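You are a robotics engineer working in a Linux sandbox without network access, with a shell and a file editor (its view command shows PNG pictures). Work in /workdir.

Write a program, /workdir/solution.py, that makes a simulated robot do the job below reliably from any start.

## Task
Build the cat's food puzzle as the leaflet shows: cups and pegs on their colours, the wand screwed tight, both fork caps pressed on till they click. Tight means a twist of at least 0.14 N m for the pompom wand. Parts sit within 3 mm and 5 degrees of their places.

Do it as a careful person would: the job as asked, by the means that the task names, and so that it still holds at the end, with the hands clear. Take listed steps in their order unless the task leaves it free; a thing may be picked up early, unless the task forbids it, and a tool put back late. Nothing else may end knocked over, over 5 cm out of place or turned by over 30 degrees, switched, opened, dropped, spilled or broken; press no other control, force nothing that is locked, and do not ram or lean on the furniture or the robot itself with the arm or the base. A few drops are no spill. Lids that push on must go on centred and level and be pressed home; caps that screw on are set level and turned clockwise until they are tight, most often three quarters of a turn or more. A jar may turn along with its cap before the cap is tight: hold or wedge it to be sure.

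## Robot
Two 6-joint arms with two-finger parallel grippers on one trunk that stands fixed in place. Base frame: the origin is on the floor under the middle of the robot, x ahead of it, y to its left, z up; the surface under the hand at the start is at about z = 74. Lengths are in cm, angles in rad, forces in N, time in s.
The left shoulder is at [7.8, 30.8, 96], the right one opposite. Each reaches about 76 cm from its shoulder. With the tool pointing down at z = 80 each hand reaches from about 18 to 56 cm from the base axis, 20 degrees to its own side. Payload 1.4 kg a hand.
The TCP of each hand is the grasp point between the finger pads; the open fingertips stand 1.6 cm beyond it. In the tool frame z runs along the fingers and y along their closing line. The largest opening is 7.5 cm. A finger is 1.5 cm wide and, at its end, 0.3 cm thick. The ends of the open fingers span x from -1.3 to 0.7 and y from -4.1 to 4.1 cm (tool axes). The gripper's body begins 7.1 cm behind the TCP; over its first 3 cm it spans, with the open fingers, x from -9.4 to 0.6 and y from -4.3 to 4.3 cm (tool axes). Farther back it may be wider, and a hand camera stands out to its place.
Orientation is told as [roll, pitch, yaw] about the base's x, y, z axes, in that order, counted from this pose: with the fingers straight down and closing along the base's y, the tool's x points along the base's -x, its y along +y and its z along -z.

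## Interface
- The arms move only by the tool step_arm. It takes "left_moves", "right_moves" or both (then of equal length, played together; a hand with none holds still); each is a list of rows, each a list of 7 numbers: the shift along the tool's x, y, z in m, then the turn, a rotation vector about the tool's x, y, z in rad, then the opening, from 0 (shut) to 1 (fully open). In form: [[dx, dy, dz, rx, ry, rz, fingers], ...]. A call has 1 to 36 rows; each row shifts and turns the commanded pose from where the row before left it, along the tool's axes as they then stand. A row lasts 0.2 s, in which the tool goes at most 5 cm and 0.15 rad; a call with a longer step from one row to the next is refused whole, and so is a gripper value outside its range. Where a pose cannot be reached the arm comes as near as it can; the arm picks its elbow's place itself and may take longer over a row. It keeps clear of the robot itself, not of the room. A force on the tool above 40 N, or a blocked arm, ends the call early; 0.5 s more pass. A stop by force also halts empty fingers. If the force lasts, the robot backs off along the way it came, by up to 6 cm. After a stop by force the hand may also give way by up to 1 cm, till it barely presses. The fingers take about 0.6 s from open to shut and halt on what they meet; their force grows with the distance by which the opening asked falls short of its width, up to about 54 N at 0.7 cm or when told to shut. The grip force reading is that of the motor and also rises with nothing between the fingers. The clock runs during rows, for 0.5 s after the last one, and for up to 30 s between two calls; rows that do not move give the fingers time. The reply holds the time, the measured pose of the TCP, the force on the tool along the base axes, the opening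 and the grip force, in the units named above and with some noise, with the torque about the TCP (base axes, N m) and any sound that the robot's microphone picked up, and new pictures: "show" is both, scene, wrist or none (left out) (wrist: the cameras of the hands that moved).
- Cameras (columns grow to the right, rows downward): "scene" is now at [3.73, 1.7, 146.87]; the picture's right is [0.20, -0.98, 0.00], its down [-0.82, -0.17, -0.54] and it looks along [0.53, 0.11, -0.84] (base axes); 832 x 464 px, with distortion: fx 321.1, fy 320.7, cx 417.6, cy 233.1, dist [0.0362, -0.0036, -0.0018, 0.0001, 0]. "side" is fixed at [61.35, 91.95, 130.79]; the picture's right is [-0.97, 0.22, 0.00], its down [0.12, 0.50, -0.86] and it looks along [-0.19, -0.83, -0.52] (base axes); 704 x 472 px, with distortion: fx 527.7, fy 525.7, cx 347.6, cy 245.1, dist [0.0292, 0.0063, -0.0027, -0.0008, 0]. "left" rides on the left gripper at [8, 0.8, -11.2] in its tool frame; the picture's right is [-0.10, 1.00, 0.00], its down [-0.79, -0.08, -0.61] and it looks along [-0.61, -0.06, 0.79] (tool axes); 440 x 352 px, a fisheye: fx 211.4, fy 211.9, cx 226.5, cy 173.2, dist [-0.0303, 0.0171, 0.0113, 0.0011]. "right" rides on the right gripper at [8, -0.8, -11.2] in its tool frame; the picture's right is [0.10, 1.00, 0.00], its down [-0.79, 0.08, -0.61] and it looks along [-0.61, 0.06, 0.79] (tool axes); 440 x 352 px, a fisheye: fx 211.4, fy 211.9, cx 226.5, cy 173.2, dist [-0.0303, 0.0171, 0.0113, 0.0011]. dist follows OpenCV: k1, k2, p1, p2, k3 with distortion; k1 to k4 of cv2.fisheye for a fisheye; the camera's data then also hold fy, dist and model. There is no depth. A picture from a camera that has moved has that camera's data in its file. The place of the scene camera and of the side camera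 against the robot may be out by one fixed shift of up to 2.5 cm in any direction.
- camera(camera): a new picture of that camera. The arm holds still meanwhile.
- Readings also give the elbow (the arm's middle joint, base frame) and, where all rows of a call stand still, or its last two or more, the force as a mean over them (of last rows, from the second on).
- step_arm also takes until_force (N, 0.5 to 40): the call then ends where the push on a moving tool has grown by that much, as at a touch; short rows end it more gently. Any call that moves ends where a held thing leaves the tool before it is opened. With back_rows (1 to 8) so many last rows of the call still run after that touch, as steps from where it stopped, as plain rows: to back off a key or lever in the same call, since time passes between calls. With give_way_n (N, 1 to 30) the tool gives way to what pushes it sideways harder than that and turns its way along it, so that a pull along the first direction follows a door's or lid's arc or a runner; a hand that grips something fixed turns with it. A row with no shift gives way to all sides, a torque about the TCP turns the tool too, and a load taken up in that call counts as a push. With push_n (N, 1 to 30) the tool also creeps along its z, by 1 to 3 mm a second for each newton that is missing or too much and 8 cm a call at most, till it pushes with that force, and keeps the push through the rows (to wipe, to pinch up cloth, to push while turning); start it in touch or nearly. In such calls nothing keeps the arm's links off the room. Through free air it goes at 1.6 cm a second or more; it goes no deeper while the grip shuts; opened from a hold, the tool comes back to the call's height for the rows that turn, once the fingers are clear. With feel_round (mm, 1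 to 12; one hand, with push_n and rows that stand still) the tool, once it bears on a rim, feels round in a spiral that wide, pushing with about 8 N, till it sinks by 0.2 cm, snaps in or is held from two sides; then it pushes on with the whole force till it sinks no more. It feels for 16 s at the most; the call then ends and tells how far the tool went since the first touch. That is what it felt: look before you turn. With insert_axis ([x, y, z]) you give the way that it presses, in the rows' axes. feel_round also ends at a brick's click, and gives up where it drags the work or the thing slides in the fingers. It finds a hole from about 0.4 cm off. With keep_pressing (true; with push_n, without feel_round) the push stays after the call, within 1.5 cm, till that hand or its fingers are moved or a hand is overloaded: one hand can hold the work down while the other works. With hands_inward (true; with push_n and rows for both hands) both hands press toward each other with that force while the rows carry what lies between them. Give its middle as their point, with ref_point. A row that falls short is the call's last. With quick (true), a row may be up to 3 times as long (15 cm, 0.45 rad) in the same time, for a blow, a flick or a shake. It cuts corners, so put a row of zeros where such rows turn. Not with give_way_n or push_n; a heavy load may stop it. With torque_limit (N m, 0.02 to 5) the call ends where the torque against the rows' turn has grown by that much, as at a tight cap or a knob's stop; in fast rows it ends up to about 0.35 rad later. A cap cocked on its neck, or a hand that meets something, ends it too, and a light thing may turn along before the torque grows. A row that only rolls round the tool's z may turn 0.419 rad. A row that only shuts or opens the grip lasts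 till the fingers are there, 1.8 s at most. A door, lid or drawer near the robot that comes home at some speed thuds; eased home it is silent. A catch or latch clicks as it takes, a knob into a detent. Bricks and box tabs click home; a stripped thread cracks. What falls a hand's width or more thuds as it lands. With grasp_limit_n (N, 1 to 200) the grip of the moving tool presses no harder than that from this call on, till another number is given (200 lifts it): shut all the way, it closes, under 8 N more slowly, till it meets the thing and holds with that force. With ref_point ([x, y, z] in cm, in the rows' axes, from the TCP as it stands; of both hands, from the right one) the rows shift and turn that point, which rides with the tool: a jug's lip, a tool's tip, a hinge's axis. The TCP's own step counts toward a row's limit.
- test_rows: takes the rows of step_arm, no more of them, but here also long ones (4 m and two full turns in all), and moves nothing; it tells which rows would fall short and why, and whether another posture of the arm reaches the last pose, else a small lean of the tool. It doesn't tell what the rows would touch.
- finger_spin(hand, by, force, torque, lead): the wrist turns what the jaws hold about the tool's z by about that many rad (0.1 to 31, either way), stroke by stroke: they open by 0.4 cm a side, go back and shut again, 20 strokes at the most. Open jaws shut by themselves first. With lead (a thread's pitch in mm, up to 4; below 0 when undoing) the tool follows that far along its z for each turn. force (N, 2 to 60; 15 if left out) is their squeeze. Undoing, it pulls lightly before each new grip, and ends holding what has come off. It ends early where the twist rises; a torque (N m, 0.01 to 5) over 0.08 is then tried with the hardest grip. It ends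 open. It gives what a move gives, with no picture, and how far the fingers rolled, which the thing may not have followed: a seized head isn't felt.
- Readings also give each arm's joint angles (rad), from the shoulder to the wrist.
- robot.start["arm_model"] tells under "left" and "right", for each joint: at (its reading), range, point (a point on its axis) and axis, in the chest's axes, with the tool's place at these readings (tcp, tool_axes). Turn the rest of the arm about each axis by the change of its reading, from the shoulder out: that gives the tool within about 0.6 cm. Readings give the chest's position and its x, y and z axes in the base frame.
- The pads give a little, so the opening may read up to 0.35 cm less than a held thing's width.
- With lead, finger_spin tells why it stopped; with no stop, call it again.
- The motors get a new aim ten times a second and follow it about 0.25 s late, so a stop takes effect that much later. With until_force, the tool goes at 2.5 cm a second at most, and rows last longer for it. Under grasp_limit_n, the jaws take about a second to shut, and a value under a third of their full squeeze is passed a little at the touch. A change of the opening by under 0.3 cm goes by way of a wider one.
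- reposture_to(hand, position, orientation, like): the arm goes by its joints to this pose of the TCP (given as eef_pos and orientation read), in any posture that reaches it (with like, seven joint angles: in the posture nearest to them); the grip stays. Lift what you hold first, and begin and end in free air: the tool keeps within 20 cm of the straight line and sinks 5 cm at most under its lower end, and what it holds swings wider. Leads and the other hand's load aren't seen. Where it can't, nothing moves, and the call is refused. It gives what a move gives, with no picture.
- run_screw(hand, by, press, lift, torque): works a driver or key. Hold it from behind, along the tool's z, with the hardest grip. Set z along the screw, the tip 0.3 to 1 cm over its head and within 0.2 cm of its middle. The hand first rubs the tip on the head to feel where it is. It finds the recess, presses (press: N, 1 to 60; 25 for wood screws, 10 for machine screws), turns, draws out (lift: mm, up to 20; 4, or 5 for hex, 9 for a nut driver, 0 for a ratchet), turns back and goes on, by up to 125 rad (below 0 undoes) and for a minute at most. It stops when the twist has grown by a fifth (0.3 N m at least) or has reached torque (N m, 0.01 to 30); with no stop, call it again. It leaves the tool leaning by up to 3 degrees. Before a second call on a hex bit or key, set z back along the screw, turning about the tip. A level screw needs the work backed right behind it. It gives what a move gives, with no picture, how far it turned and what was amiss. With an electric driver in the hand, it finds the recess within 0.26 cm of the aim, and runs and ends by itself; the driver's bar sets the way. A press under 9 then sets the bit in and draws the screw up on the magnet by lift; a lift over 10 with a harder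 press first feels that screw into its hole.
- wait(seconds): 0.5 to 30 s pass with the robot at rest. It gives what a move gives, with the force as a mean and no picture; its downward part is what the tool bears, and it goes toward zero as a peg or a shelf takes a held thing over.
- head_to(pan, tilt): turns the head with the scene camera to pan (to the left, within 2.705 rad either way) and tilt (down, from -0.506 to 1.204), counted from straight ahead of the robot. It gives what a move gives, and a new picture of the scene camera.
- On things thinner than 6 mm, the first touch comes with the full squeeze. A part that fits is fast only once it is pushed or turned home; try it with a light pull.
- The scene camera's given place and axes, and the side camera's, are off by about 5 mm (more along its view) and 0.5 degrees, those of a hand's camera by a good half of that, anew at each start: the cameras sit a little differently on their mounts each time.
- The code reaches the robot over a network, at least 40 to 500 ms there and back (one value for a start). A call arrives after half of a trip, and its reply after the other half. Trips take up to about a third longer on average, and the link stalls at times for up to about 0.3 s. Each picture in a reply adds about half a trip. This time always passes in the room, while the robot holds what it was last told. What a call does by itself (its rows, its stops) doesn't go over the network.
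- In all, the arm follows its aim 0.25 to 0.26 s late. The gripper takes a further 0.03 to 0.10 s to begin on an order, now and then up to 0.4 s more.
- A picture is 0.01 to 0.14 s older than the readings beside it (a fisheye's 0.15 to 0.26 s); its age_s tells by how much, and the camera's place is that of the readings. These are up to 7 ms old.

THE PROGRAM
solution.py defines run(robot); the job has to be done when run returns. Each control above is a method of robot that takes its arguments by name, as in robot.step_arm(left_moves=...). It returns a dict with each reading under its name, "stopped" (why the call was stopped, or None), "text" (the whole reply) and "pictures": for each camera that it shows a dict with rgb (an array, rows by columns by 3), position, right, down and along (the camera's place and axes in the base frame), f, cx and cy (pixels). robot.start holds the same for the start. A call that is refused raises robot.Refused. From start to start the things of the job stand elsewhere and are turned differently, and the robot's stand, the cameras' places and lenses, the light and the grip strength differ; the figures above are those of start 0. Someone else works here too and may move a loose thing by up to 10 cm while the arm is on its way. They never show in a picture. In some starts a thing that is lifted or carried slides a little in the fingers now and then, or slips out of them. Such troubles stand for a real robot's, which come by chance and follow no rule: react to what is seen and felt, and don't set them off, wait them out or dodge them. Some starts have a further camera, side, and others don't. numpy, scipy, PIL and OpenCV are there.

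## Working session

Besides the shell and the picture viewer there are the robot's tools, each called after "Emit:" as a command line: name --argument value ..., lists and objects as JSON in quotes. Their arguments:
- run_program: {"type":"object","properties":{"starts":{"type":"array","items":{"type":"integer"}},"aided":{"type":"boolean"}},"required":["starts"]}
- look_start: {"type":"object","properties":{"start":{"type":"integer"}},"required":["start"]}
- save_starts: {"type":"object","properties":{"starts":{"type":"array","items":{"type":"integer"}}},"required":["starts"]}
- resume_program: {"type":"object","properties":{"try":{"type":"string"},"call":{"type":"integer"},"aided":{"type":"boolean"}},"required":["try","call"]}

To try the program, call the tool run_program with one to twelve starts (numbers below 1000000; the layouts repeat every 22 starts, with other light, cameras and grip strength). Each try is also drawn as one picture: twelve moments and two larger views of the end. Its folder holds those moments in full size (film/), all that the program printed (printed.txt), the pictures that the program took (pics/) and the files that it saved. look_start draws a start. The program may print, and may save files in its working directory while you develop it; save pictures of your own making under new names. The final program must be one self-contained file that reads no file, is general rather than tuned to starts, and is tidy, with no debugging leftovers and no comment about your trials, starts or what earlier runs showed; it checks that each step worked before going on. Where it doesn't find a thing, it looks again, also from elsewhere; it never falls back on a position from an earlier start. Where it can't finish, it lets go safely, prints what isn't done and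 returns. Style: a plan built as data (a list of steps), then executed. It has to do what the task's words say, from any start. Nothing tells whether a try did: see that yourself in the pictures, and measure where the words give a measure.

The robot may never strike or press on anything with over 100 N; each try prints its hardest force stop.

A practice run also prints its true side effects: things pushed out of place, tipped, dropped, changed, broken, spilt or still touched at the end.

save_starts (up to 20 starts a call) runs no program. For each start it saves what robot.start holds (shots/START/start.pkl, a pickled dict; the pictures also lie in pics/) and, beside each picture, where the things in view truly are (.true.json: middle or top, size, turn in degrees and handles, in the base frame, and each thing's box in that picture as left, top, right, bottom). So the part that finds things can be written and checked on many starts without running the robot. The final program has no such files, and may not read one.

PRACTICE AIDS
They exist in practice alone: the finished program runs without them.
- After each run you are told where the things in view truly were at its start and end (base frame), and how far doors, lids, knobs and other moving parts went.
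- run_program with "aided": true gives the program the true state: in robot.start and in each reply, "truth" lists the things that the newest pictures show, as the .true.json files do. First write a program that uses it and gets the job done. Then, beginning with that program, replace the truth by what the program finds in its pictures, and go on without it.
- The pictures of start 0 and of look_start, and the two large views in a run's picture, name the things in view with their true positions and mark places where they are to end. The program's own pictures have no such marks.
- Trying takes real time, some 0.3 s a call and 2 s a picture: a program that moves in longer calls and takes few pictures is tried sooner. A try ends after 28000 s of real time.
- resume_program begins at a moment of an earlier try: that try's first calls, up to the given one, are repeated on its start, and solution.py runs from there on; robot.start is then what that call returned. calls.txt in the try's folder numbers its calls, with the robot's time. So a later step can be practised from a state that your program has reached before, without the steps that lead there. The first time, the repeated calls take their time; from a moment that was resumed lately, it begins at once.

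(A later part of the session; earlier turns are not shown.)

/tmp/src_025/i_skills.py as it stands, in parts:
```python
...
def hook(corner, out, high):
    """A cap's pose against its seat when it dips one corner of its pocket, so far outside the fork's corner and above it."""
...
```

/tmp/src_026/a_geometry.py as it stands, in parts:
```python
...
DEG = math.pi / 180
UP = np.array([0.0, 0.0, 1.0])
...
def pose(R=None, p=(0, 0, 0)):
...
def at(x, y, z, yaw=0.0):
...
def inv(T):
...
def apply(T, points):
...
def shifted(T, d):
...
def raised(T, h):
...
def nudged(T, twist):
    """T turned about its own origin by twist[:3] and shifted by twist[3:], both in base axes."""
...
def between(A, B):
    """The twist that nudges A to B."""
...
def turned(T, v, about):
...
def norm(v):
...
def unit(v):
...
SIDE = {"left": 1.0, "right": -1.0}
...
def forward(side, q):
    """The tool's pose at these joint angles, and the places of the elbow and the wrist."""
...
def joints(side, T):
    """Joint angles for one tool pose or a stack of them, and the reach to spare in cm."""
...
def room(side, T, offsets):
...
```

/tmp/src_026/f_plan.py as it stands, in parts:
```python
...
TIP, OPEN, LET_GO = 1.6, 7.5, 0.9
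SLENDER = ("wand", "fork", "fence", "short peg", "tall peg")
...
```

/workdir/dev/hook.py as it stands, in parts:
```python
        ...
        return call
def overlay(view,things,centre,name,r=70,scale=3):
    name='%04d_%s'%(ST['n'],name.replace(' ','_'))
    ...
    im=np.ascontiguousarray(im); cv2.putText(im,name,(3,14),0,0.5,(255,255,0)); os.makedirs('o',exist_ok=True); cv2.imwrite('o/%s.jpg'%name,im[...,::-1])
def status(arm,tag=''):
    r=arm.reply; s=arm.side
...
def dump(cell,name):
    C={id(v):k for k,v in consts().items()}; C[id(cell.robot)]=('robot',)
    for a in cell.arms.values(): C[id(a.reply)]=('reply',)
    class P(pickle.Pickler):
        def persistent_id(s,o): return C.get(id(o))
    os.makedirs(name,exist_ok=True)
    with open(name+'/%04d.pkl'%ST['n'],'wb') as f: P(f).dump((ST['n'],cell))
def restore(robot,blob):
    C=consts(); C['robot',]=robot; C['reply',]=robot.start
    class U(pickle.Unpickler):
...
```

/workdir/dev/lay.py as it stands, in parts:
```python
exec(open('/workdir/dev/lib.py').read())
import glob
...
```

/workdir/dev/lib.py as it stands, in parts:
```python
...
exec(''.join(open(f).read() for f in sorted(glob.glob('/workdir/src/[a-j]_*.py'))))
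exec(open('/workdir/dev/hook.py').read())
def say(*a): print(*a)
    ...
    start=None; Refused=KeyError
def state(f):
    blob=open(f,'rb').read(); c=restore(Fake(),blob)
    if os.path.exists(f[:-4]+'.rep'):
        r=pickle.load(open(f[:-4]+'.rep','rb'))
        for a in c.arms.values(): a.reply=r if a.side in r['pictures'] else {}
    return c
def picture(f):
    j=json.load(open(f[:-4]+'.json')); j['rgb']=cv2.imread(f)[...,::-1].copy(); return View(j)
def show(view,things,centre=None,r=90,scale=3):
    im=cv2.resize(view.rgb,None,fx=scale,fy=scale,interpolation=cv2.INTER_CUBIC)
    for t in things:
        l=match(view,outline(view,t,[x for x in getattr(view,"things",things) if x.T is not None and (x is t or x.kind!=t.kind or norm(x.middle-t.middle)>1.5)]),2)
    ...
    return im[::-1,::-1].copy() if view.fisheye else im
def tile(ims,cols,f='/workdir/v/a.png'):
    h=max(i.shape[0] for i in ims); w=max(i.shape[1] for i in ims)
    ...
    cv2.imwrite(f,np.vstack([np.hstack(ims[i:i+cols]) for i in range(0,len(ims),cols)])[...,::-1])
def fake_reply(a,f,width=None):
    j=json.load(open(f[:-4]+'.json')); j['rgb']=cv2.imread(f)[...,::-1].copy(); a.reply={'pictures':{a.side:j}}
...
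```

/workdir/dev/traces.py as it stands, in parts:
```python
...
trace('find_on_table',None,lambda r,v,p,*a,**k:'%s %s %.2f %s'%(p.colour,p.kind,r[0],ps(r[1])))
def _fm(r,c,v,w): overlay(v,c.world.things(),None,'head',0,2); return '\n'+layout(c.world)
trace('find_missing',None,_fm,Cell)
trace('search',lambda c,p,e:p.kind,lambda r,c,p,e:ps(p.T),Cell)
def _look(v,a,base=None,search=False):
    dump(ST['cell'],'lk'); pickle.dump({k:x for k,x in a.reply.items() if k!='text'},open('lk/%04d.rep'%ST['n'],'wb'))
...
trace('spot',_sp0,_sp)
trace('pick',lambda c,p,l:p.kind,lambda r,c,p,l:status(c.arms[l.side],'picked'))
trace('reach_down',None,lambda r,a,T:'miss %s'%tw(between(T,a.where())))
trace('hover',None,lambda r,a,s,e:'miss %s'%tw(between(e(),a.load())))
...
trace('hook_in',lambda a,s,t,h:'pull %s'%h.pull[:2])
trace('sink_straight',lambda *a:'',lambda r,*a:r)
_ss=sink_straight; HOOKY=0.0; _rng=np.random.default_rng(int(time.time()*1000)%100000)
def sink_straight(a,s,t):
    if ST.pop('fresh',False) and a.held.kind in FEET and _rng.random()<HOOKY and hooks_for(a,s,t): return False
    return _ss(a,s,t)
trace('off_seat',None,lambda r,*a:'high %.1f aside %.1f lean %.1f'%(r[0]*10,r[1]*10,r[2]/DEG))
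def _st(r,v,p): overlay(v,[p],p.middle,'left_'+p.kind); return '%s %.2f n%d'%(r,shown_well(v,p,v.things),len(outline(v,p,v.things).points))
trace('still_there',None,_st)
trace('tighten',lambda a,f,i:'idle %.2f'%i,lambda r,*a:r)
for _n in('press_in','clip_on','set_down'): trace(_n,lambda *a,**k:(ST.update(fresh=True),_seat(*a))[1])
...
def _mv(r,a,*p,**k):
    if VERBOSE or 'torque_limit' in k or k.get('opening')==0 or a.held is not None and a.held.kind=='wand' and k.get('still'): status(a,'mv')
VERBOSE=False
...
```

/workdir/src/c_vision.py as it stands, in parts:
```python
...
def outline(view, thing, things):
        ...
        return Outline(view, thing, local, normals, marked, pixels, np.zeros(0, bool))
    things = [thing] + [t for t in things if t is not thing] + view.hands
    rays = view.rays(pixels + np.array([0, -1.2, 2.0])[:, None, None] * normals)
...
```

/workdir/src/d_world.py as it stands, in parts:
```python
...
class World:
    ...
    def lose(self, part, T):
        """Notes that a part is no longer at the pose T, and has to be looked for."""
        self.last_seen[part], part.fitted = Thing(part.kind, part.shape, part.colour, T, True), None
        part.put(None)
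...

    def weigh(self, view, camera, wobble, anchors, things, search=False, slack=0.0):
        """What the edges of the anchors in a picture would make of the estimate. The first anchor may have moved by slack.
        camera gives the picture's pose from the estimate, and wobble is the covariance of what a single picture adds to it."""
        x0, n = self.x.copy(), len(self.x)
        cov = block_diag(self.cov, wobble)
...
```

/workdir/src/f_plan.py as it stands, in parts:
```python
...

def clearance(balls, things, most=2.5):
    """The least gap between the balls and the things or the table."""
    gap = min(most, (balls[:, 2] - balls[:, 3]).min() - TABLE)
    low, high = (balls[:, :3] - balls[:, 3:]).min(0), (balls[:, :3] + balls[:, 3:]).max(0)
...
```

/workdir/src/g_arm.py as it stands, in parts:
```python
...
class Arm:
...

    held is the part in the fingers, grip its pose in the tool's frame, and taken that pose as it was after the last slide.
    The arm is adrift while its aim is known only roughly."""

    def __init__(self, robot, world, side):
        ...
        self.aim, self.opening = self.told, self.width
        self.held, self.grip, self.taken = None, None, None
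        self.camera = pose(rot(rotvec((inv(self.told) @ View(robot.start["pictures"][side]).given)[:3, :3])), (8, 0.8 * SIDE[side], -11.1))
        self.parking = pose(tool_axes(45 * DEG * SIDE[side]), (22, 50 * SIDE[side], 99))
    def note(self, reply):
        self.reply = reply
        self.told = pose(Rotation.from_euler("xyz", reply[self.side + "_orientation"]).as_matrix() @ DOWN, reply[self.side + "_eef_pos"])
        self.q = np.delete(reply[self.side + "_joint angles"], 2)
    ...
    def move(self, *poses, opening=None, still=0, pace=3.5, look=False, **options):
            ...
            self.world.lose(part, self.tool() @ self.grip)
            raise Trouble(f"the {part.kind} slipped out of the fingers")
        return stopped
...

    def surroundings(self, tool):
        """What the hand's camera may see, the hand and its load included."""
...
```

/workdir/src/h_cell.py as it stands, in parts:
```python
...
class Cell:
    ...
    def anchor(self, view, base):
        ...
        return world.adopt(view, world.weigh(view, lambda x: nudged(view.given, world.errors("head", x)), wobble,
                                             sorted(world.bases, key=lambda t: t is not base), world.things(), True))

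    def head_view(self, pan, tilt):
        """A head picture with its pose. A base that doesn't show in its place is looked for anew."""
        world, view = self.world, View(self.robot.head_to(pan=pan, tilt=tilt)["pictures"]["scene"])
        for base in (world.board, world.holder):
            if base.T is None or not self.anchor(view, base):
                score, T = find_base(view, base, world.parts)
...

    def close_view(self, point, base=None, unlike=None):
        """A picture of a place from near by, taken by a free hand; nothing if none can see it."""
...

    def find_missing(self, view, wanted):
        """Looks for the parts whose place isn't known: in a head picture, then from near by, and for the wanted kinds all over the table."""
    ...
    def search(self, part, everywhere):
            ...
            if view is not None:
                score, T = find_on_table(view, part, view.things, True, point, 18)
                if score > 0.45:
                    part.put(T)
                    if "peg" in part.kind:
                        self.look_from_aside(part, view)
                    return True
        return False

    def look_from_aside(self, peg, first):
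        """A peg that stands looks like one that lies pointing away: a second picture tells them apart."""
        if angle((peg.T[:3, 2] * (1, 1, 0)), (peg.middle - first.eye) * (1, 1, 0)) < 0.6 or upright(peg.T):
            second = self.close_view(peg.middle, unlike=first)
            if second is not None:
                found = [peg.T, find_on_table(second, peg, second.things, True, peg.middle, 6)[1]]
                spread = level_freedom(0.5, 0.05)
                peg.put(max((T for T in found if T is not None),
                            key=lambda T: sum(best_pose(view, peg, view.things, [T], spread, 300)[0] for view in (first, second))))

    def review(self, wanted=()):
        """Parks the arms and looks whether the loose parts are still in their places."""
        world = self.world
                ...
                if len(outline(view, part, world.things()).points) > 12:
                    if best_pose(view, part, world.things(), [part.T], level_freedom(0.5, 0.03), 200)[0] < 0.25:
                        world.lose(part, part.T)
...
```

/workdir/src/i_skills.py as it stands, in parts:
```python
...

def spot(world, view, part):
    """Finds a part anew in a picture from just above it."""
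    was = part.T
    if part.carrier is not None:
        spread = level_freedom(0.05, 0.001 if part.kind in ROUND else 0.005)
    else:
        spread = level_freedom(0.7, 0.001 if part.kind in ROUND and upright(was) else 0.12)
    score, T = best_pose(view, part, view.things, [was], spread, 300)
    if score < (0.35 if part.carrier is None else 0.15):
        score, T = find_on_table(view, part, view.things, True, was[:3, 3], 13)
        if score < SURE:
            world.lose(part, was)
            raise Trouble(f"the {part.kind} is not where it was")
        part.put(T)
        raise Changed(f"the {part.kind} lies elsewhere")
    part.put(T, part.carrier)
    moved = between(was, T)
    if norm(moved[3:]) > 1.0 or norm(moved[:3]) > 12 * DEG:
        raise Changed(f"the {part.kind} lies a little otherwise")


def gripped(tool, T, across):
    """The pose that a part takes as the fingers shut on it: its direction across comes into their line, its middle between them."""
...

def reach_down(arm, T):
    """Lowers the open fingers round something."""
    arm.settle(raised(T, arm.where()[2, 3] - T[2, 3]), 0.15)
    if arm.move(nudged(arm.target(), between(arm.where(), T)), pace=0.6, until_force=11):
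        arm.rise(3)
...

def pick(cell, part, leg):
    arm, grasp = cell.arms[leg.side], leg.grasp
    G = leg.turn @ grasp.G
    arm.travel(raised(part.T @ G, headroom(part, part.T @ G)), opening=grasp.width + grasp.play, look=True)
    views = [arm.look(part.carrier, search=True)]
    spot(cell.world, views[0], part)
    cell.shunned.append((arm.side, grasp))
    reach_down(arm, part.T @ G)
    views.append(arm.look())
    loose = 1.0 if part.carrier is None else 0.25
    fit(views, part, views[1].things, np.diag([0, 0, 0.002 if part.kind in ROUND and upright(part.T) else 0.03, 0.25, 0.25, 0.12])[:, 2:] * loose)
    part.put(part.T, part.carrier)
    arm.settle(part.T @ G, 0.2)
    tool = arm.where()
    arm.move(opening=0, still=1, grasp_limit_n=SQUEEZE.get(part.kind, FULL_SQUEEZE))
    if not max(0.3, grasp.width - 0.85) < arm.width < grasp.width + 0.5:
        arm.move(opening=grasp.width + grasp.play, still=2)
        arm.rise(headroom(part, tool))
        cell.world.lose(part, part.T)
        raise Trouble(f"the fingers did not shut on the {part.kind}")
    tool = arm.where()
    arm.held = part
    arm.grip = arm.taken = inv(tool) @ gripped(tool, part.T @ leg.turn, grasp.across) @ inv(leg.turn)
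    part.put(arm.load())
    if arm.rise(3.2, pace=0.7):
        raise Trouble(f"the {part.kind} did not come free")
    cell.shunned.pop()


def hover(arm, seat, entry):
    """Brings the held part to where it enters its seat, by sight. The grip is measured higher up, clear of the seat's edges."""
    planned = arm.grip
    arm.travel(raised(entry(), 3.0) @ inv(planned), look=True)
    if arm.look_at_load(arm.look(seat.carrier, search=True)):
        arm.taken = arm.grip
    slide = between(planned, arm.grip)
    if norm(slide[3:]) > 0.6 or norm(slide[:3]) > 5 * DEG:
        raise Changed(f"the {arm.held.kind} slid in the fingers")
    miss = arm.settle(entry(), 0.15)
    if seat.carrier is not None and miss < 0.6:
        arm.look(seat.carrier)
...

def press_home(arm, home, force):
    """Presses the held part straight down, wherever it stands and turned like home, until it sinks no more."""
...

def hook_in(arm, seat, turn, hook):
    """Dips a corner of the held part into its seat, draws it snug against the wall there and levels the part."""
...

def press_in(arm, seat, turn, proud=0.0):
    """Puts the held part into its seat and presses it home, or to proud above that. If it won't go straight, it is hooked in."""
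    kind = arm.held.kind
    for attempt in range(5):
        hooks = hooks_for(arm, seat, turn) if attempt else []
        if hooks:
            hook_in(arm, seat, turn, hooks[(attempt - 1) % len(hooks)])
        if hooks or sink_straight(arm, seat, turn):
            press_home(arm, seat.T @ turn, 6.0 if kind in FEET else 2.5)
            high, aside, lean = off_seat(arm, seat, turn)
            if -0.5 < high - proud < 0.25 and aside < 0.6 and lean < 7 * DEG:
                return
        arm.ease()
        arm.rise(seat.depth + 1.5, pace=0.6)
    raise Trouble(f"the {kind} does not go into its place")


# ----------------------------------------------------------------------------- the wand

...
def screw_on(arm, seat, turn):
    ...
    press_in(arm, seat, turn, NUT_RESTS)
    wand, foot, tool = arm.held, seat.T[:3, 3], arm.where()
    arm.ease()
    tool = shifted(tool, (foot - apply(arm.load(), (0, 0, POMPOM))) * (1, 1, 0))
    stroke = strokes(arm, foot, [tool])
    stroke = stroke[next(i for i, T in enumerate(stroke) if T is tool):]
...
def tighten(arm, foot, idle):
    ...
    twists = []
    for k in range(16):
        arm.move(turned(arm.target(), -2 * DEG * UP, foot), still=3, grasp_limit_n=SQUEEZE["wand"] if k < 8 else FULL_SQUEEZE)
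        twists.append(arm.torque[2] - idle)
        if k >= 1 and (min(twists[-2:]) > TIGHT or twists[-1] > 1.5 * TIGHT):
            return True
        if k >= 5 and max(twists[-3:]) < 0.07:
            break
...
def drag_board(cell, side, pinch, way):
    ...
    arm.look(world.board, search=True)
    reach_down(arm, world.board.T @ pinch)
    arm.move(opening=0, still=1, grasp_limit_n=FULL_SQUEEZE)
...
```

```bash
cd /workdir && cat > /tmp/e2.py <<'EOF'
exec(open('dev/ed.py').read())
sub('g','''    held is the part in the fingers, grip its pose in the tool's frame, and taken that pose as it was after the last slide.
    The arm is adrift while its aim is known only roughly."""''','''    held is the part in the fingers and grip its pose in the tool's frame; watched tells that the other hand's camera is on it.
    The arm is adrift while its aim is known only roughly."""''')
sub('g','self.held, self.grip, self.taken = None, None, None','self.held, self.grip, self.watched = None, None, False')
sub('g','''View(robot.start["pictures"][side]).given)[:3, :3])), (8, 0.8 * SIDE[side], -11.1))''','''View(self.picture).given)[:3, :3])), LENS + (0, 0.8 * SIDE[side], 0))''')
sub('g','''        self.reply = reply
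''','''        self.reply, self.picture = reply, (reply.get("pictures") or {}).get(self.side)
''')
span('g','    def surroundings(self, tool):',None,'''    def body(self):
        return whole_arm(self.side, self.where(), self.width)

    def show_load(self):
        if self.held is not None:
            self.held.put(self.load())

    def look(self, base=None, search=False):
        """The hand camera's picture at this place, with its pose fitted to the board and the holder, and the tool's pose by it.

        A base that is named must show where it is thought to be, or near by."""
        if self.picture is None:
            self.move(look=True)
        world, view, self.picture = self.world, View(self.picture), None
        J = slopes(lambda q: forward(self.side, q)[0] @ self.camera, self.q) * JOINT_PLAY
        bent = 1 + max(0.0, norm(self.force) - 3)
        wobble = J @ J.T + np.diag([5e-4 * bent] * 3 + [0.03 * bent] * 3) ** 2
        ahead = apply(self.tool(), (-3, 0, 4))
        anchors = sorted(world.bases, key=lambda t: (t is not base, t.shape.distance(apply(inv(t.T), ahead))))
        self.bias, view.hands, findings = np.zeros(6), gripper(self.tool(), self.width) + self.partner.body(), []
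        self.show_load()
        self.partner.show_load()
        for play, slack in ((1, 0.02), (6, 0.15), (6, 0.8), (6, 2.5))[:2 if base is None else 4]:
            findings.append(world.weigh(view, lambda x: self.tool(x) @ self.mount(x), wobble * play**2, anchors, search or play > 1, slack))
            if findings[-1].share > 0.6 or findings[0].shown < 25:
                break
        best = max(enumerate(findings), key=lambda entry: entry[1].share - 0.06 * entry[0])[1]
        if not world.adopt(view, best) and base is not None and best.shown >= 25:
            raise Trouble(f"the {base.kind} is not where it was")
        view.good, view.tool = best.good, view.T @ inv(self.mount())
        self.bias, view.hands = between(self.tool(), view.tool), gripper(view.tool, self.width) + self.partner.body()
        self.show_load()
        return view

    def both_views(self, base, search=False):
        """The hand's own picture, and the other hand's if that one watches."""
        if not self.watched:
            return [self.look(base, search)]
        side_view = self.partner.look(base, search)
        base = base or self.world.board
        local = inv(base.T) @ side_view.T
        own = self.look(search=search)
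        side_view.T, side_view.hands = base.T @ local, gripper(side_view.tool, self.partner.width) + self.body()
        return [own, side_view]

    def look_at_fingers(self):
        """Learns from the open fingers how the camera sits on the hand."""
        view, tool = View(self.picture), self.tool()
        view.hands = gripper(tool, self.width, vague=False)
        world, wobble = self.world, np.diag([2e-4] * 3 + [0.01] * 3) ** 2
        world.adopt(view, world.weigh(view, lambda x: tool @ self.mount(x), wobble, view.hands[:2], True))

    def look_at_load(self, views):
        """Measures how the held part sits in the fingers. It may have slid between the pads."""
        part, tool, things, found = self.held, views[0].tool, self.world.things(), []
        R, tcp = tool[:3, :3], tool[:3, 3]
        for slid, shift, turn in ((False, 0.08 * len(views), 0.03), (True, 0.5, 0.2)):
            part.T, firm = tool @ self.grip, turn / 2 if part.kind == "wand" else 0.008
            spread = block_diag(R * (firm, turn, firm), R * (shift, 0.04, shift))
            twist = spread @ seek([outline(view, part, things) for view in views], tcp, spread, 1500 if slid else 200)[0]
            part.T = shifted(turned(part.T, twist[:3], tcp), twist[3:])
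            spread[3:] += np.cross(spread[:3].T, part.T[:3, 3] - tcp).T
            if part.kind == "drum":
                spread = np.c_[spread, np.r_[0.1 * part.T[:3, 0], 0, 0, 0]]
            fit(views, part, things, spread, (3, 2.5, 2))
            good, shown = support(views, part, things)
            found.append((good - 0.3 * shown - slid * (4 + 0.12 * shown / len(views) ** 2), part.T))
        part.T = max(found, key=lambda entry: entry[0])[1]
        self.grip = inv(tool) @ part.T

    def balls(self, T, loaded=True, spread=0.0):
        balls = [placed(hand_balls(self.side, round(max(self.opening, self.width + spread), 1)), T), arm_balls(self.side, T)]
        if loaded and self.held is not None:
            corners = self.held.shape.corners[::1 + len(self.held.shape.corners) // 50]
            balls.append(np.c_[apply(T @ self.grip, corners), np.full(len(corners), 0.3)])
        return np.vstack(balls)

    def obstacles(self):
        return self.world.obstacles(without=[self.held])

    def way_up(self, T, level):
        """Poses from T up to a level: straight up while the arm can, then from the shoulder."""
        way = [T]
        while T[2, 3] < level - 0.1 and len(way) < 30:
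            above = raised(T, min(2.0, level - T[2, 3]))
            T = above if self.room(above) > min(0.2, self.room(T)) else forward(self.side, joints(self.side, T)[0] - (0, 0.035, 0, 0, 0, 0))[0]
            way.append(T)
        return way

    def rise(self, h, **options):
        return self.move(*self.way_up(self.target(), self.target()[2, 3] + h)[1:], **{"pace": 1.0, **options})

    def gap_to(self, body, way):
        return min(clearance(self.balls(T), body, floor=0) for T in way)

    def way_to(self, T, body):
        """The lowest way up, across and down to a pose that is clear of all things and of the other arm's body."""
        start, things, ways = self.target(), self.obstacles(), []
        for level in min(start[2, 3], T[2, 3]) + np.arange(0, 31, 3):
            up, down = self.way_up(start, level), self.way_up(T, level)
            a, b = joints(self.side, up[-1])[0], joints(self.side, down[-1])[0]
            across = [forward(self.side, q)[0] for q in np.linspace(a, b, 2 + int(abs(b - a).max() / 0.035))]
            way = up[1:] + across[1::2][:-1] + down[::-1]
            gap = min(clearance(self.balls(P), things) for P in across)
            ways.append((min(gap, self.gap_to(body, way) + 2) if body and gap > 0.5 else gap, way))
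            if ways[-1][0] > 2.2:
                break
        gap, way = max(ways, key=lambda entry: entry[0])
        if gap < 0.5:
            raise Trouble("there is no clear way for the arm")
        return way

    def travel(self, T, **options):
        """Goes to a pose. If the other arm is in the way, it makes room, unless it holds something."""
        if self.adrift or norm(self.lag()) > 1.2:
            self.resync()
        body, stays = self.partner.body(), self.partner.held is not None or T is self.parking
        way = self.way_to(T, body if stays else [])
        if not stays and self.gap_to(body, way + [raised(T, -5)]) < 0:
            self.partner.park()
        self.bias = np.zeros(6)
        if self.move(*way, **options):
            raise Trouble("the arm was stopped on its way")
        self.show_load()

    def park(self):
        self.partner.watched = False
        if self.held is None and norm((self.tool() - self.parking)[:3, 3]) > 6:
            self.travel(self.parking)

    def viewpoints(self, points, along, body=()):
        """Poses from which the camera sees the points past all things and the other arm's body, best along a direction, with their costs."""
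        (poses, sights, costs), middle, here = watching_poses(), np.mean(points, 0), self.target()
        seen = apply(inv(here @ self.camera), middle)
        fit_here = abs(seen[0]) < 0.6 * seen[2] and 0.15 * seen[2] < seen[1] < 0.6 * seen[2]
        poses, sights = np.r_[at(*middle) @ poses, [here]], np.r_[sights, [unit(middle - apply(here, LENS))]]
        spare, eyes = self.room(poses), (poses @ (*LENS, 1))[:, :3]
        costs = np.r_[costs, norm(seen) - 4 if fit_here else np.inf] + 30 * (1 - abs(sights @ along)) + 4 * np.exp(-abs(spare) / 3)
        fit, screens = np.flatnonzero((spare > 1.2) & (costs < 70)), self.world.things(without=[self.partner.held]) + list(body)
        for point in points:
            fit = fit[cast(point, unit(eyes[fit] - point), screens, 0.3)[0] > np.linalg.norm(eyes[fit] - point, axis=1)]
        things = self.obstacles() + list(body)
        for i in fit[np.argsort(costs[fit])]:
            if clearance(self.balls(poses[i]), things) > (1.0 if i == len(poses) - 1 else 2.2):
                yield costs[i], poses[i]

    def ask_to_watch(self, points):
        """Has the other hand watch these points from the side, where the hand's own camera can't tell near from far."""
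        tool, witness = self.where(), self.partner
        body = [t for lift in (-3, 3) for t in whole_arm(self.side, raised(tool, lift), self.width, 2.0)]
        self.watched = False
        for _, T in itertools.islice(witness.viewpoints(points, unit(tool[:3, 1] * (1, 1, 0)), body), 3):
            with contextlib.suppress(Trouble):
                if norm(between(witness.target(), T)) > 0.01:
                    witness.travel(T, look=True)
                self.watched = True
                return


''')
sub('g','''            raise Trouble(f"the {part.kind} slipped out of the fingers")''','''            raise Trouble(f"the {part.kind} slipped out of the fingers")''')
sub('d','def weigh(self, view, camera, wobble, anchors, things, search=False, slack=0.0):','def weigh(self, view, camera, wobble, anchors, search=False, slack=0.0):')
sub('d','x0, n = self.x.copy(), len(self.x)','x0, n, things = self.x.copy(), len(self.x), self.things()')
sub('c','[t for t in things if t is not thing] + view.hands','[t for t in (*things, *view.hands) if t is not thing]')
sub('d','Thing(part.kind, part.shape, part.colour, T, True), None','Thing(part.kind, part.shape, part.colour, T, True), None')
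sub('f','''def clearance(balls, things, most=2.5):
    """The least gap between the balls and the things or the table."""
    gap = min(most, (balls[:, 2] - balls[:, 3]).min() - TABLE)''','''def clearance(balls, things, most=2.5, floor=TABLE):
    """The least gap between the balls and the things or the floor."""
    gap = min(most, (balls[:, 2] - balls[:, 3]).min() - floor)''')
# cell
sub('h','key=lambda t: t is not base), world.things(), True))','key=lambda t: t is not base), True))')
sub('h','''        world, view = self.world, View(self.robot.head_to(pan=pan, tilt=tilt)["pictures"]["scene"])
''','''        world, view = self.world, View(self.robot.head_to(pan=pan, tilt=tilt)["pictures"]["scene"])
        view.hands = [t for arm in self.arms.values() for t in arm.body()]
''')
span('h','    def close_view(','    def find_missing','''    def close_view(self, point, base=None, along=UP):
        """A picture of a place from near by, best along a direction, taken by a free hand; nothing if none can see it."""
        options = [(*option, arm) for arm in self.arms.values() if arm.held is None
                   for option in itertools.islice(arm.viewpoints([np.asarray(point, float)], along, arm.partner.body() if arm.partner.held else ()), 1)]
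        if options:
            _, T, arm = min(options, key=lambda entry: entry[0])
            arm.partner.park()
            arm.travel(T, opening=OPEN, look=True)
            return arm.look(base, search=True)

''')
sub('h','''                score, T = find_on_table(view, part, view.things, True, point, 18)
                if score > 0.45:
                    part.put(T)
                    if "peg" in part.kind:
                        self.look_from_aside(part, view)
                    return True
''','''                score, T = find_on_table(view, part, world.things(), True, point, 18)
                if score > 0.45:
                    part.put(T)
                    if "peg" in part.kind:
                        self.look_from_aside(part, view)
                    return True
''')
span('h','    def look_from_aside','    def review','''    def look_from_aside(self, peg, first):
        """A peg that stands looks like one that lies pointing away: a second picture tells them apart."""
        sight, things = (peg.middle - first.eye) * (1, 1, 0), self.world.things()
        if abs(unit(peg.T[:3, 2]) @ unit(sight)) > 0.8 or upright(peg.T):
            second = self.close_view(peg.middle, along=unit(np.cross(UP, sight)))
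            if second is not None:
                found = [peg.T, find_on_table(second, peg, things, True, peg.middle, 6)[1]]
                spread = level_freedom(0.5, 0.05)
                peg.put(max((T for T in found if T is not None),
                            key=lambda T: sum(best_pose([view], peg, things, [T], spread, 300)[0] for view in (first, second))))

''')
sub('h','best_pose(view, part, world.things(), [part.T]','best_pose([view], part, world.things(), [part.T]')
# skills
span('i','def spot(','def gripped','''def spot(world, view, part):
    """Finds a part anew in a picture from just above it."""
    was = part.T
    if part.carrier is not None:
        spread = level_freedom(0.05, 0.001 if part.kind in ROUND else 0.005)
    else:
        spread = level_freedom(0.7, 0.001 if part.kind in ROUND and upright(was) else 0.12, 0.15)
    score, T = best_pose([view], part, world.things(), [was], spread, 400)
    if score < (0.35 if part.carrier is None else 0.15):
        score, T = find_on_table(view, part, world.things(), True, was[:3, 3], 13)
        if score < SURE:
            world.lose(part, was)
            raise Trouble(f"the {part.kind} is not where it was")
        part.put(T)
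        raise Changed(f"the {part.kind} lies elsewhere")
    part.put(T, part.carrier)
    moved = between(was, T)
    if norm(moved[3:]) > 1.0 or norm(moved[:3]) > 12 * DEG:
        raise Changed(f"the {part.kind} lies a little otherwise")


''')
span('i','def pick(','def press_home','''def pick(cell, part, leg):
    world, arm, grasp = cell.world, cell.arms[leg.side], leg.grasp
    G = leg.turn @ grasp.G
    cell.shunned.append((arm.side, grasp))
    height = max(headroom(part, part.T @ G), part.middle[2] + 8 - apply(part.T @ G, LENS)[2])
    arm.travel(arm.way_up(part.T @ G, (part.T @ G)[2, 3] + height)[-1], opening=grasp.width + grasp.play, look=True)
    views = [arm.look(part.carrier, search=True)]
    spot(world, views[0], part)
    reach_down(arm, part.T @ G, headroom(part, part.T @ G))
    views.append(arm.look())
    loose = 1.0 if part.carrier is None else 0.25
    fit(views, part, world.things(), level_freedom(0.25, 0.002 if part.kind in ROUND and upright(part.T) else 0.03, 0.12) * loose)
    part.put(part.T, part.carrier)
    arm.settle(part.T @ G, 0.2)
    tool = arm.where()
    arm.move(opening=0, still=1, grasp_limit_n=SQUEEZE.get(part.kind, FULL_SQUEEZE))
    if not max(0.3, grasp.width - 0.85) < arm.width < grasp.width + 0.5:
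        arm.move(opening=grasp.width + grasp.play, still=2)
        arm.rise(headroom(part, tool))
        world.lose(part, part.T)
        raise Trouble(f"the fingers did not shut on the {part.kind}")
    tool = arm.where()
    arm.held, arm.watched = part, False
    arm.grip = inv(tool) @ gripped(tool, part.T @ leg.turn, grasp.across) @ inv(leg.turn)
    arm.show_load()
    if arm.rise(3.2, pace=0.7):
        raise Trouble(f"the {part.kind} did not come free")
    cell.shunned.pop()


def hover(arm, seat, entry):
    """Brings the held part to where it enters its seat, by sight. The grip is first measured higher up, clear of the seat's edges."""
    planned = arm.grip
    arm.travel(raised(entry(), 2.5) @ inv(planned))
    if seat.depth or arm.held.kind in SLENDER:
        arm.ask_to_watch([entry()[:3, 3] + h * UP for h in (0.2, 1.5)])
    for search, within in ((True, 0.15), (False, 0.06))[:2 if seat.depth else 1]:
        arm.look_at_load(arm.both_views(seat.carrier, search))
        slide = between(planned, arm.grip)
        if norm(slide[3:]) > 0.7 or norm(slide[:3]) > 6 * DEG:
            raise Changed(f"the {arm.held.kind} slid in the fingers")
        if arm.settle(entry(), within) > 0.55:
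            raise Trouble(f"the {arm.held.kind} can't be brought over its place")


def off_seat(arm, seat, turn):
    """By new pictures: how high over its seat the held part is, how far aside, and by what angle it leans."""
    arm.look_at_load(arm.both_views(seat.carrier))
    miss = between(seat.T @ turn, arm.load())
    return miss[5], norm(miss[3:5]), norm(miss[:2])


def let_go(world, arm, seat, turn):
    """Opens the fingers, withdraws them and looks whether the part has stayed."""
    part = arm.held
    arm.ease()
    arm.move(opening=arm.width + LET_GO + 0.1, still=2)
    T = seat.T @ turn
    if seat.carrier is None:
        T = shifted(T, (arm.load() - T)[:3, 3] * (1, 1, 0))
    arm.held = None
    part.put(T, seat.carrier)
    arm.rise(headroom(part, arm.where()), look=True)
    if not still_there(world, arm.both_views(seat.carrier), part):
        world.lose(part, T)
        raise Trouble(f"the {part.kind} did not stay in its place")


def still_there(world, views, part):
    """Whether pictures show a part in its place. One of wood hardly shows against the board."""
    if support(views, part, world.things())[1] < 15:
        return True
    spread = np.diag([0.02, 0.02, 0.02, 0.1, 0.1, 0.1])
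    return best_pose(views, part, world.things(), [part.T], spread, 200)[0] > (0.08 if part.colour == "fork" else 0.2)


''')
sub('i','''def reach_down(arm, T):
    """Lowers the open fingers round something."""
    arm.settle(raised(T, arm.where()[2, 3] - T[2, 3]), 0.15)
''','''def reach_down(arm, T, height):
    """Lowers the open fingers round something, from so high above it."""
    arm.move(nudged(arm.target(), between(arm.where(), raised(T, height))), pace=2.0)
    arm.settle(raised(T, height), 0.15)
''')
sub('i','reach_down(arm, world.board.T @ pinch)','reach_down(arm, world.board.T @ pinch, 3.5)')
span('i','def sink_straight','def hook_in','''def sink_straight(arm, seat, turn, proud):
    """Lowers the held part gently into its seat, keeping it over the middle; returns whether it has gone in."""
    hover(arm, seat, lambda: seat.entry(turn))
    home, free = seat.T @ turn, arm.lag()[2]
    for _ in range(7):
        miss = between(arm.load(), home)
        if -miss[5] < max(seat.depth - 0.4, proud + 0.15):
            return True
        if arm.lag()[2] < free - 0.4:
            break
        arm.move(nudged(arm.target() @ arm.grip, np.r_[0.5 * miss[:3], 0.5 * miss[3:5], -0.25]) @ inv(arm.grip), pace=0.25)
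    high, aside, lean = off_seat(arm, seat, turn)
    return high < seat.depth - 0.25 or aside < 0.07


def feel_in(arm, seat, turn):
    """Lets the held part feel round for its seat; returns whether it has gone in."""
    hover(arm, seat, lambda: seat.entry(turn))
    arm.move(still=3, push_n=8, feel_round=4, insert_axis=(-UP @ arm.target()[:3, :3]).tolist())
    arm.aim, arm.adrift = arm.told, True
    return (arm.load() - seat.T)[2, 3] < seat.depth - 0.3


''')
span('i','def press_in','# -----','''def press_in(arm, seat, turn, proud=0.0):
    """Puts the held part into its seat and presses it home, or to proud above that. If it won't go straight, it is hooked in."""
    kind = arm.held.kind
    for attempt in range(5):
        hooks = hooks_for(arm, seat, turn) if attempt > 1 and kind not in ROUND else []
        if hooks:
            hook_in(arm, seat, turn, hooks[attempt % len(hooks)])
        if hooks or (feel_in(arm, seat, turn) if attempt == 2 else sink_straight(arm, seat, turn, proud)):
            press_home(arm, seat.T @ turn, 6.0 if kind in FEET else 2.5)
            high, aside, lean = off_seat(arm, seat, turn)
            if -0.5 < high - proud < 0.25 and aside < 0.6 and lean < 7 * DEG:
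                return
        arm.ease()
        arm.rise(max(1.0, (seat.entry(turn) - arm.load())[2, 3] + 0.5), pace=0.6)
    raise Trouble(f"the {kind} does not go into its place")


''')
sub('i','arm.grip = arm.taken = ','arm.grip = ',2)
sub('i','''    wand, foot, tool = arm.held, seat.T[:3, 3], arm.where()
    arm.ease()
''','''    wand, foot, tool = arm.held, seat.T[:3, 3], arm.where()
    arm.ease()
    arm.partner.park()
''')
sub('i','''    for k in range(16):
        arm.move(turned(arm.target(), -2 * DEG * UP, foot), still=3, grasp_limit_n=SQUEEZE["wand"] if k < 8 else FULL_SQUEEZE)
''','''    for k in range(16):
        onward = turned(arm.target(), -2 * DEG * UP, foot)
        if arm.room(onward) < 0.4 or clearance(arm.balls(onward, False), arm.obstacles()) < 0.4:
            break
        arm.move(onward, still=3, grasp_limit_n=SQUEEZE["wand"] if k < 8 else FULL_SQUEEZE)
''')
EOF
python3 /tmp/e2.py
cat > dev/hook_old.py < dev/hook.py
python3 - <<'EOF'
exec(open('/workdir/dev/ed.py').read())
h='/workdir/dev/hook.py'; t='/workdir/dev/traces.py'
span(h,'def overlay(','def status(','''def draw(view,things,centre,r=70,scale=3,among=None):
    im=cv2.resize(view.rgb,None,fx=scale,fy=scale,interpolation=cv2.INTER_CUBIC)
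    for t in things:
        if t.T is None: continue
        l=match(outline(view,t,among or things),2)
        if not len(l.points): continue
        for p,o in zip(view.project(apply(t.T,l.points)),l.agreeing()): cv2.circle(im,(int(round(((p[0]+.5)*scale-.5)*8)),int(round(((p[1]+.5)*scale-.5)*8))),8,(0,255,0) if o else (255,0,255),-1,cv2.LINE_AA,3)
    if r:
        im=cv2.copyMakeBorder(im,900,900,900,900,0); x,y=(np.clip(view.project(centre),0,view.size)*scale+900).astype(int); im=im[y-r*scale:y+r*scale,x-r*scale:x+r*scale]
    return np.ascontiguousarray(im[::-1,::-1] if view.fisheye else im)
def overlay(views,things,centre,name,r=70,scale=3):
    name='%04d_%s'%(ST['n'],name.replace(' ','_'))
    im=np.hstack([draw(v,things,centre,r,scale,ST['cell'].world.things()) for v in views])
    cv2.putText(im,name,(3,14),0,0.5,(255,255,0)); os.makedirs('o',exist_ok=True); cv2.imwrite('o/%s.jpg'%name,im[...,::-1])
''')
sub(h,"    for a in cell.arms.values(): C[id(a.reply)]=('reply',)\n","    for a in cell.arms.values(): C[id(a.reply)]=('reply',)\n    for a in cell.arms.values():\n        if a.picture is not None: C[id(a.picture)]=('none',)\n")
sub(h,"C['reply',]=robot.start","C['reply',]=robot.start; C['none',]=None")
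sub(t,"overlay(v,c.world.things()","overlay([v],c.world.things()")
span(t,"def _look(","trace('pick'",'''def _look(v,a,base=None,search=False): return '%s good %d bias %s'%(a.side[0],v.good,tw(a.bias))
trace('look',None,_look,Arm)
def keep(vs,tag):
    dump(ST['cell'],'lk'); import copy; out=[]
    for v in vs:
        v=copy.copy(v); v.image=v.tones=None; v.hands=[(h.kind,h.T,h.shape is FINGERS[1]) for h in v.hands]; out.append(v.__dict__)
    pickle.dump(out,open('lk/%04d.views'%ST['n'],'wb'))
def _lal(r,a,vs): overlay(vs,[a.held]+a.world.bases,a.held.middle,'load_'+a.held.kind,70); return '%s moved %s'%(' '.join('%.0f/%d'%support([v],a.held,a.world.things()) for v in vs),tw(between(vs[0].tool@ST['grip'],vs[0].tool@a.grip)))
trace('look_at_load',lambda a,vs:(ST.update(grip=a.grip),keep(vs,'load'))[0],_lal,Arm)
def _sp0(w,v,p): ST['was']=p.T; keep([v],'spot')
def _sp(r,w,v,p): overlay([v],[p],p.middle,'spot_'+p.kind); return '%.2f moved %s'%(shown_well([v],p,w.things()),tw(between(ST['was'],p.T)))
trace('spot',_sp0,_sp)
def _aw(r,a,pts):
    if not a.watched: return 'NONE'
    s=np.mean(pts,0)-apply(a.partner.where(),LENS); return 'far %.0f along %.2f cpu %.1f'%(norm(s),abs(unit(s)@a.where()[:3,1]),time.process_time()-ST['c1'])
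trace('ask_to_watch',lambda *a:ST.update(c1=time.process_time()),_aw,Arm)
''')
sub(t,"lambda r,a,T:'miss","lambda r,a,T,h:'miss")
span(t,"_ss=sink_straight","trace('off_seat'","trace('feel_in',lambda *a:'',lambda r,a,*x:'%s %s'%(r,_rel(a)))\n")
sub(t,"trace('sink_straight',lambda *a:'',lambda r,*a:r)","trace('sink_straight',lambda *a:'',lambda r,a,*x:'%s %s'%(r,_rel(a)))")
sub(t,"lambda r,*a:'high %.1f aside %.1f lean %.1f'%(r[0]*10,r[1]*10,r[2]/DEG)","lambda r,a,*x:_rel(a)")
span(t,"def _st(","trace('tighten'",'''def _st(r,w,vs,p): keep(vs,'left'); overlay(vs,[p],p.middle,'left_'+p.kind); s,T=best_pose(vs,p,w.things(),[p.T],np.diag([.04,.04,.04,.2,.2,.2]),300); return '%s %.2f off %s'%(r,s,'' if T is None else tw(between(p.T,T)))
trace('still_there',None,_st)
''')
sub(t,"    if VERBOSE or","    if k.get('pace')==0.25: status(a,'dn '+_rel(a))\n    elif VERBOSE or")
span('/workdir/dev/lib.py','def state(f)','def picture','''def state(f):
    c=restore(Fake(),open(f,'rb').read()); ST['cell']=c
    for a in c.arms.values(): a.picture=None; a.watched=getattr(a,'watched',False)
    return c
def views(f):
    out=[]
    for d in pickle.load(open(f[:-4]+'.views','rb')):
        v=View.__new__(View); v.__dict__=d; v.image=v.rgb.astype(np.float32); v.tones=tone(cv2.GaussianBlur(v.image,(0,0),0.9)).astype(np.float32)
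        v.hands=[Thing(k,FINGERS[1 if s else -1] if k=='finger' else {'palm':PALM,'wrist':WRIST,'limb':LIMB}[k],'robot',T,True) for k,T,s in v.hands]; out.append(v)
    return out
''')
span('/workdir/dev/lib.py','def show(','def tile','')
span('/workdir/dev/lib.py','def fake_reply',None,'')
EOF
./mk.sh
cat > /tmp/t.py <<'EOF'
exec(open('/workdir/dev/lay.py').read())
import time
# witness availability at all seats for planned grasps
for L in (1,11,17,21):
    fs=sorted(glob.glob(os.path.dirname(LAY[L])+'/*.pkl')); c=state(fs[1]); w=c.world; out=[]
    for step in PLAN:
        for pl in step.places:
            seat=pl.seats(w.board)[0]; gs=GRASPS[pl.kind]
            ch=[Choice(w,s,pl.kind,seat,gs,w.obstacles()) for s in SIDE]; r=[k.best([g.cost for g in gs]) for k in ch]
            for k,(cost,g,s) in zip(ch,r):
                if cost>5: continue
                tool=raised(k.tools[g,s],4); a=c.arms[k.side]; t=time.time()
                body=[t for lift in (-3,3) for t in whole_arm(a.side,raised(tool,lift),gs[g].width,2.0)]
                pts=[seat.T[:3,3]+(seat.depth+.35+h)*UP for h in (.2,1.5)]; al=unit(tool[:3,1]*(1,1,0))
                v=next(a.partner.viewpoints(pts,al,body),None)
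                if v is None: out.append('%s/%s NONE'%(pl.kind[:5],k.side[0]))
                else: s_=np.mean(pts,0)-apply(v[1],LENS); out.append('%.0f/%.2f/%.1fs'%(norm(s_),abs(unit(s_)@al),time.time()-t))
    print(L,ps(w.board.T),' '.join(out))
EOF
python3 /tmp/t.py
```

```text
Traceback (most recent call last):
  File "/tmp/t.py", line 15, in <module>
    v=next(a.partner.viewpoints(pts,al,body),None)
           ^^^^^^^^^
AttributeError: 'Arm' object has no attribute 'partner'
```

```bash
cd /workdir && sed -i "s/    for a in c.arms.values(): a.picture=None; a.watched=getattr(a,'watched',False)/    for a in c.arms.values(): a.picture=None; a.watched=getattr(a,'watched',False); a.partner=c.arms['left' if a.side=='right' else 'right']/" dev/lib.py && python3 /tmp/t.py
```

```text
1 (52.1 0.2 74.0 y-83 l0) 33/0.88/2.8s 33/0.88/2.4s 33/0.82/0.8s 33/0.87/1.1s 33/0.82/0.5s 33/0.87/1.5s drum/l NONE drum/r NONE cap/l NONE cap/r NONE cap/l NONE cap/r NONE 33/0.66/0.9s 33/0.59/0.5s 33/0.61/0.6s 33/0.46/0.4s 33/0.88/1.3s 33/0.88/0.9s 33/0.88/1.3s 33/0.88/0.6s 27/0.84/1.4s 33/0.86/0.3s fence/l NONE fence/r NONE fence/l NONE fence/r NONE fence/l NONE fence/r NONE 33/0.71/1.2s 33/0.61/1.9s cup/l NONE 33/0.64/1.9s 33/0.66/1.9s 33/0.66/2.3s lid/l NONE 27/0.20/1.0s lid/l NONE lid/r NONE lid/l NONE lid/r NONE
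11 (56.8 -0.9 74.0 y-83 l0) 33/0.88/1.7s 33/0.88/1.2s 33/0.82/0.6s 33/0.87/0.7s 33/0.82/0.3s 27/0.87/0.6s drum/l NONE drum/r NONE cap/l NONE 27/0.88/0.3s cap/l NONE cap/r NONE 33/0.66/0.6s 33/0.59/0.3s 27/0.84/0.9s 33/0.65/0.2s 33/0.88/0.7s 33/0.88/0.4s 33/0.88/0.8s 33/0.86/0.2s 33/0.86/0.1s fence/l NONE fence/r NONE 33/0.88/0.6s fence/r NONE fence/r NONE 33/0.74/1.3s 27/0.60/1.1s 33/0.66/1.3s 33/0.70/1.1s 33/0.66/1.2s 33/0.70/1.1s lid/l NONE lid/r NONE lid/l NONE lid/r NONE lid/l NONE lid/r NONE
17 (42.5 10.5 74.0 y-176 l0) 33/0.88/1.7s 33/0.88/2.4s 33/0.83/1.0s 33/0.87/1.2s drum/l NONE drum/r NONE 33/0.38/0.3s cap/r NONE cap/l NONE 27/0.16/1.5s short/l NONE short/r NONE short/l NONE short/r NONE 33/0.88/2.9s 33/0.88/3.0s 33/0.86/3.4s 33/0.86/3.6s 33/0.86/3.2s 33/0.88/2.7s 33/0.38/0.8s 33/0.88/1.9s fence/l NONE 33/0.16/0.2s fence/l NONE fence/r NONE 33/0.55/0.2s 27/0.63/0.6s 33/0.68/0.6s 27/0.58/0.9s 33/0.73/1.0s cup/r NONE lid/l NONE lid/r NONE lid/l NONE 27/0.16/0.7s lid/l NONE lid/r NONE
21 (56.9 2.0 74.0 y-86 l0) 33/0.88/1.4s 33/0.88/1.6s 33/0.83/0.4s 33/0.87/0.7s 33/0.83/0.1s drum/l NONE 18/0.39/0.1s cap/l NONE cap/l NONE cap/r NONE 33/0.69/0.7s 33/0.72/0.5s 33/0.52/0.5s 33/0.72/0.3s 33/0.88/0.6s 33/0.88/0.5s 33/0.88/0.9s 33/0.88/0.2s 27/0.88/0.9s 33/0.85/0.1s fence/l NONE fence/r NONE fence/l NONE fence/r NONE 33/0.83/0.6s fence/r NONE cup/l NONE 27/0.63/0.7s 33/0.76/1.0s 27/0.63/0.9s 33/0.69/1.3s 27/0.58/1.0s lid/l NONE 33/0.43/0.8s lid/l NONE 33/0.43/0.6s lid/l NONE lid/r NONE
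```

```bash
cd /workdir && cat src/[a-j]_*.py > solution.py && cat >> solution.py <<'EOF'
def run(robot):
    np.set_printoptions(precision=2,suppress=True)
    cell=Cell(robot); L,R=cell.arms['left'],cell.arms['right']
    for a in (L,R): a.move(*a.way_up(a.target(),100)[1:],still=1)
    def odd(a): return [l[:200] for l in a.reply['text'].split('\n') if l and not any(k in l for k in ('time_s','_eef_pos','_orientation','_force:','mean force','_wrist_torque','_grip_width','_joint angles','_elbow','joints allow','chest ','head pan','stops so far'))]
    P=np.array([42,0,100.])
    for name,RL,RR in (('face',tool_axes(-60*DEG,80*DEG),tool_axes(60*DEG,80*DEG)@rz(math.pi/2)),('same',tool_axes(-70*DEG,75*DEG),tool_axes(70*DEG,75*DEG)),('ninety',tool_axes(-70*DEG,30*DEG),tool_axes(70*DEG,70*DEG)@rz(-math.pi/2))):
        TL,TR=pose(RL,P),pose(RR,P)
        print(name,'room',L.room(TL),R.room(TR))
        for a,T in ((L,TL@at(0,0,-12)),(R,TR@at(0,0,-12))):
            q0,q1=joints(a.side,a.target())[0],joints(a.side,T)[0]
            a.move(*[forward(a.side,q)[0] for q in np.linspace(q0,q1,12)[1:]],opening=5.0)
        L.move(TL)
        for back in (8,5,3,2,1,0,-1):
            T=TR@at(0,0,-back); st=R.move(T,pace=1.0,until_force=15)
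            print(' back',back,'gap %.1f'%clearance(R.balls(T),whole_arm('left',TL,5.0,0),9),'miss %.1f'%norm((R.told-T)[:3,3]),st,odd(R))
            if st: break
        R.move(TR@at(0,0,-12)); L.move(TL@at(0,0,-12))
    r=robot.camera(camera='left'); print(list(r.keys())[:8],list(r['pictures']))
EOF
```

```text
(no output)
```

Emit:
run_program --starts '[0]'

```text
start 0: the program ran to its end; ended at 70 s after 39 calls; force stops 0; side effects: none; picture: runs/027_start0/film.png
truly, at the start (base frame, cm): puzzle board middle [52.2, 6.0, 75.6], turned -84.0 degrees; treat cup middle [60.4, 35.3, 75.5], turned 18.0 degrees; cup lid middle [29.2, 35.7, 75.5], turned 24.0 degrees; treat cup middle [30.0, 47.6, 75.5], turned -138.0 degrees; cup lid middle [47.9, 34.3, 75.5], turned -9.0 degrees; treat cup middle [31.4, 25.7, 75.5], turned -149.0 degrees; cup lid middle [39.6, 50.7, 75.5], turned 81.0 degrees; wavy fence middle [44.3, -15.7, 76.6], turned -92.0 degrees; wavy fence middle [44.2, -19.7, 76.6], turned -92.0 degrees; wavy fence middle [44.1, -23.7, 76.6], turned -92.0 degrees; tall peg middle [57.2, -18.4, 77.9], turned -92.0 degrees; tall peg middle [52.8, -16.0, 77.9], turned -92.0 degrees; tall peg middle [52.5, -25.2, 77.9], turned -92.0 degrees; short peg middle [69.2, -1.2, 76.2], turned -7.0 degrees; short peg middle [71.7, -34.4, 76.2], turned 29.0 degrees; drum fork middle [43.9, -28.7, 78.1], turned -92.0 degrees
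truly, at the end (base frame, cm): puzzle board middle [52.2, 6.0, 75.6], turned -84.0 degrees; treat cup middle [60.4, 35.3, 75.5], turned 18.0 degrees; cup lid middle [29.2, 35.7, 75.5], turned 24.0 degrees; treat cup middle [30.0, 47.6, 75.5], turned -138.0 degrees; cup lid middle [47.9, 34.3, 75.5], turned -9.0 degrees; treat cup middle [31.4, 25.7, 75.5], turned -149.0 degrees; cup lid middle [39.6, 50.7, 75.5], turned 81.0 degrees; wavy fence middle [44.3, -15.7, 76.6], turned -92.0 degrees; wavy fence middle [44.2, -19.7, 76.6], turned -92.0 degrees; wavy fence middle [44.1, -23.7, 76.6], turned -92.0 degrees; tall peg middle [57.2, -18.4, 77.9], turned -92.0 degrees; tall peg middle [52.8, -16.0, 77.9], turned -92.0 degrees; tall peg middle [52.5, -25.2, 77.9], turned -92.0 degrees; short peg middle [69.2, -1.2, 76.2], turned -7.0 degrees; short peg middle [71.7, -34.4, 76.2], turned 29.0 degrees; drum fork middle [43.9, -28.7, 78.1], turned -92.0 degrees
face room 10.758703515348065 8.836922728278706
 back 8 gap 2.8 miss 0.1 False []
 back 5 gap 0.9 miss 0.1 False []
 back 3 gap 0.8 miss 0.4 False []
 back 2 gap 0.8 miss 0.1 False []
 back 1 gap 0.8 miss 0.1 False []
 back 0 gap 0.4 miss 0.1 False []
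 back -1 gap -0.4 miss 0.1 False []
same room 11.777790169145652 11.777790169145652
 back 8 gap 3.1 miss 0.1 False []
 back 5 gap 0.9 miss 0.1 False []
 back 3 gap -0.4 miss 0.1 False []
 back 2 gap -0.5 miss 0.5 False []
 back 1 gap -0.6 miss 0.8 False []
 back 0 gap -0.7 miss 1.2 False []
 back -1 gap -0.8 miss 1.5 False []
ninety room 5.009245140869261 3.3019803434972053
 back 8 gap 0.3 miss 0.2 False []
 back 5 gap -0.8 miss 1.4 False []
 back 3 gap -1.2 miss 2.2 False []
 back 2 gap -1.4 miss 2.3 False []
 back 1 gap -1.6 miss 2.2 False []
 back 0 gap -1.9 miss 2.1 False []
 back -1 gap -2.0 miss 2.0 False []
['stopped', 'text', 'taken', 'pictures'] ['left']
```

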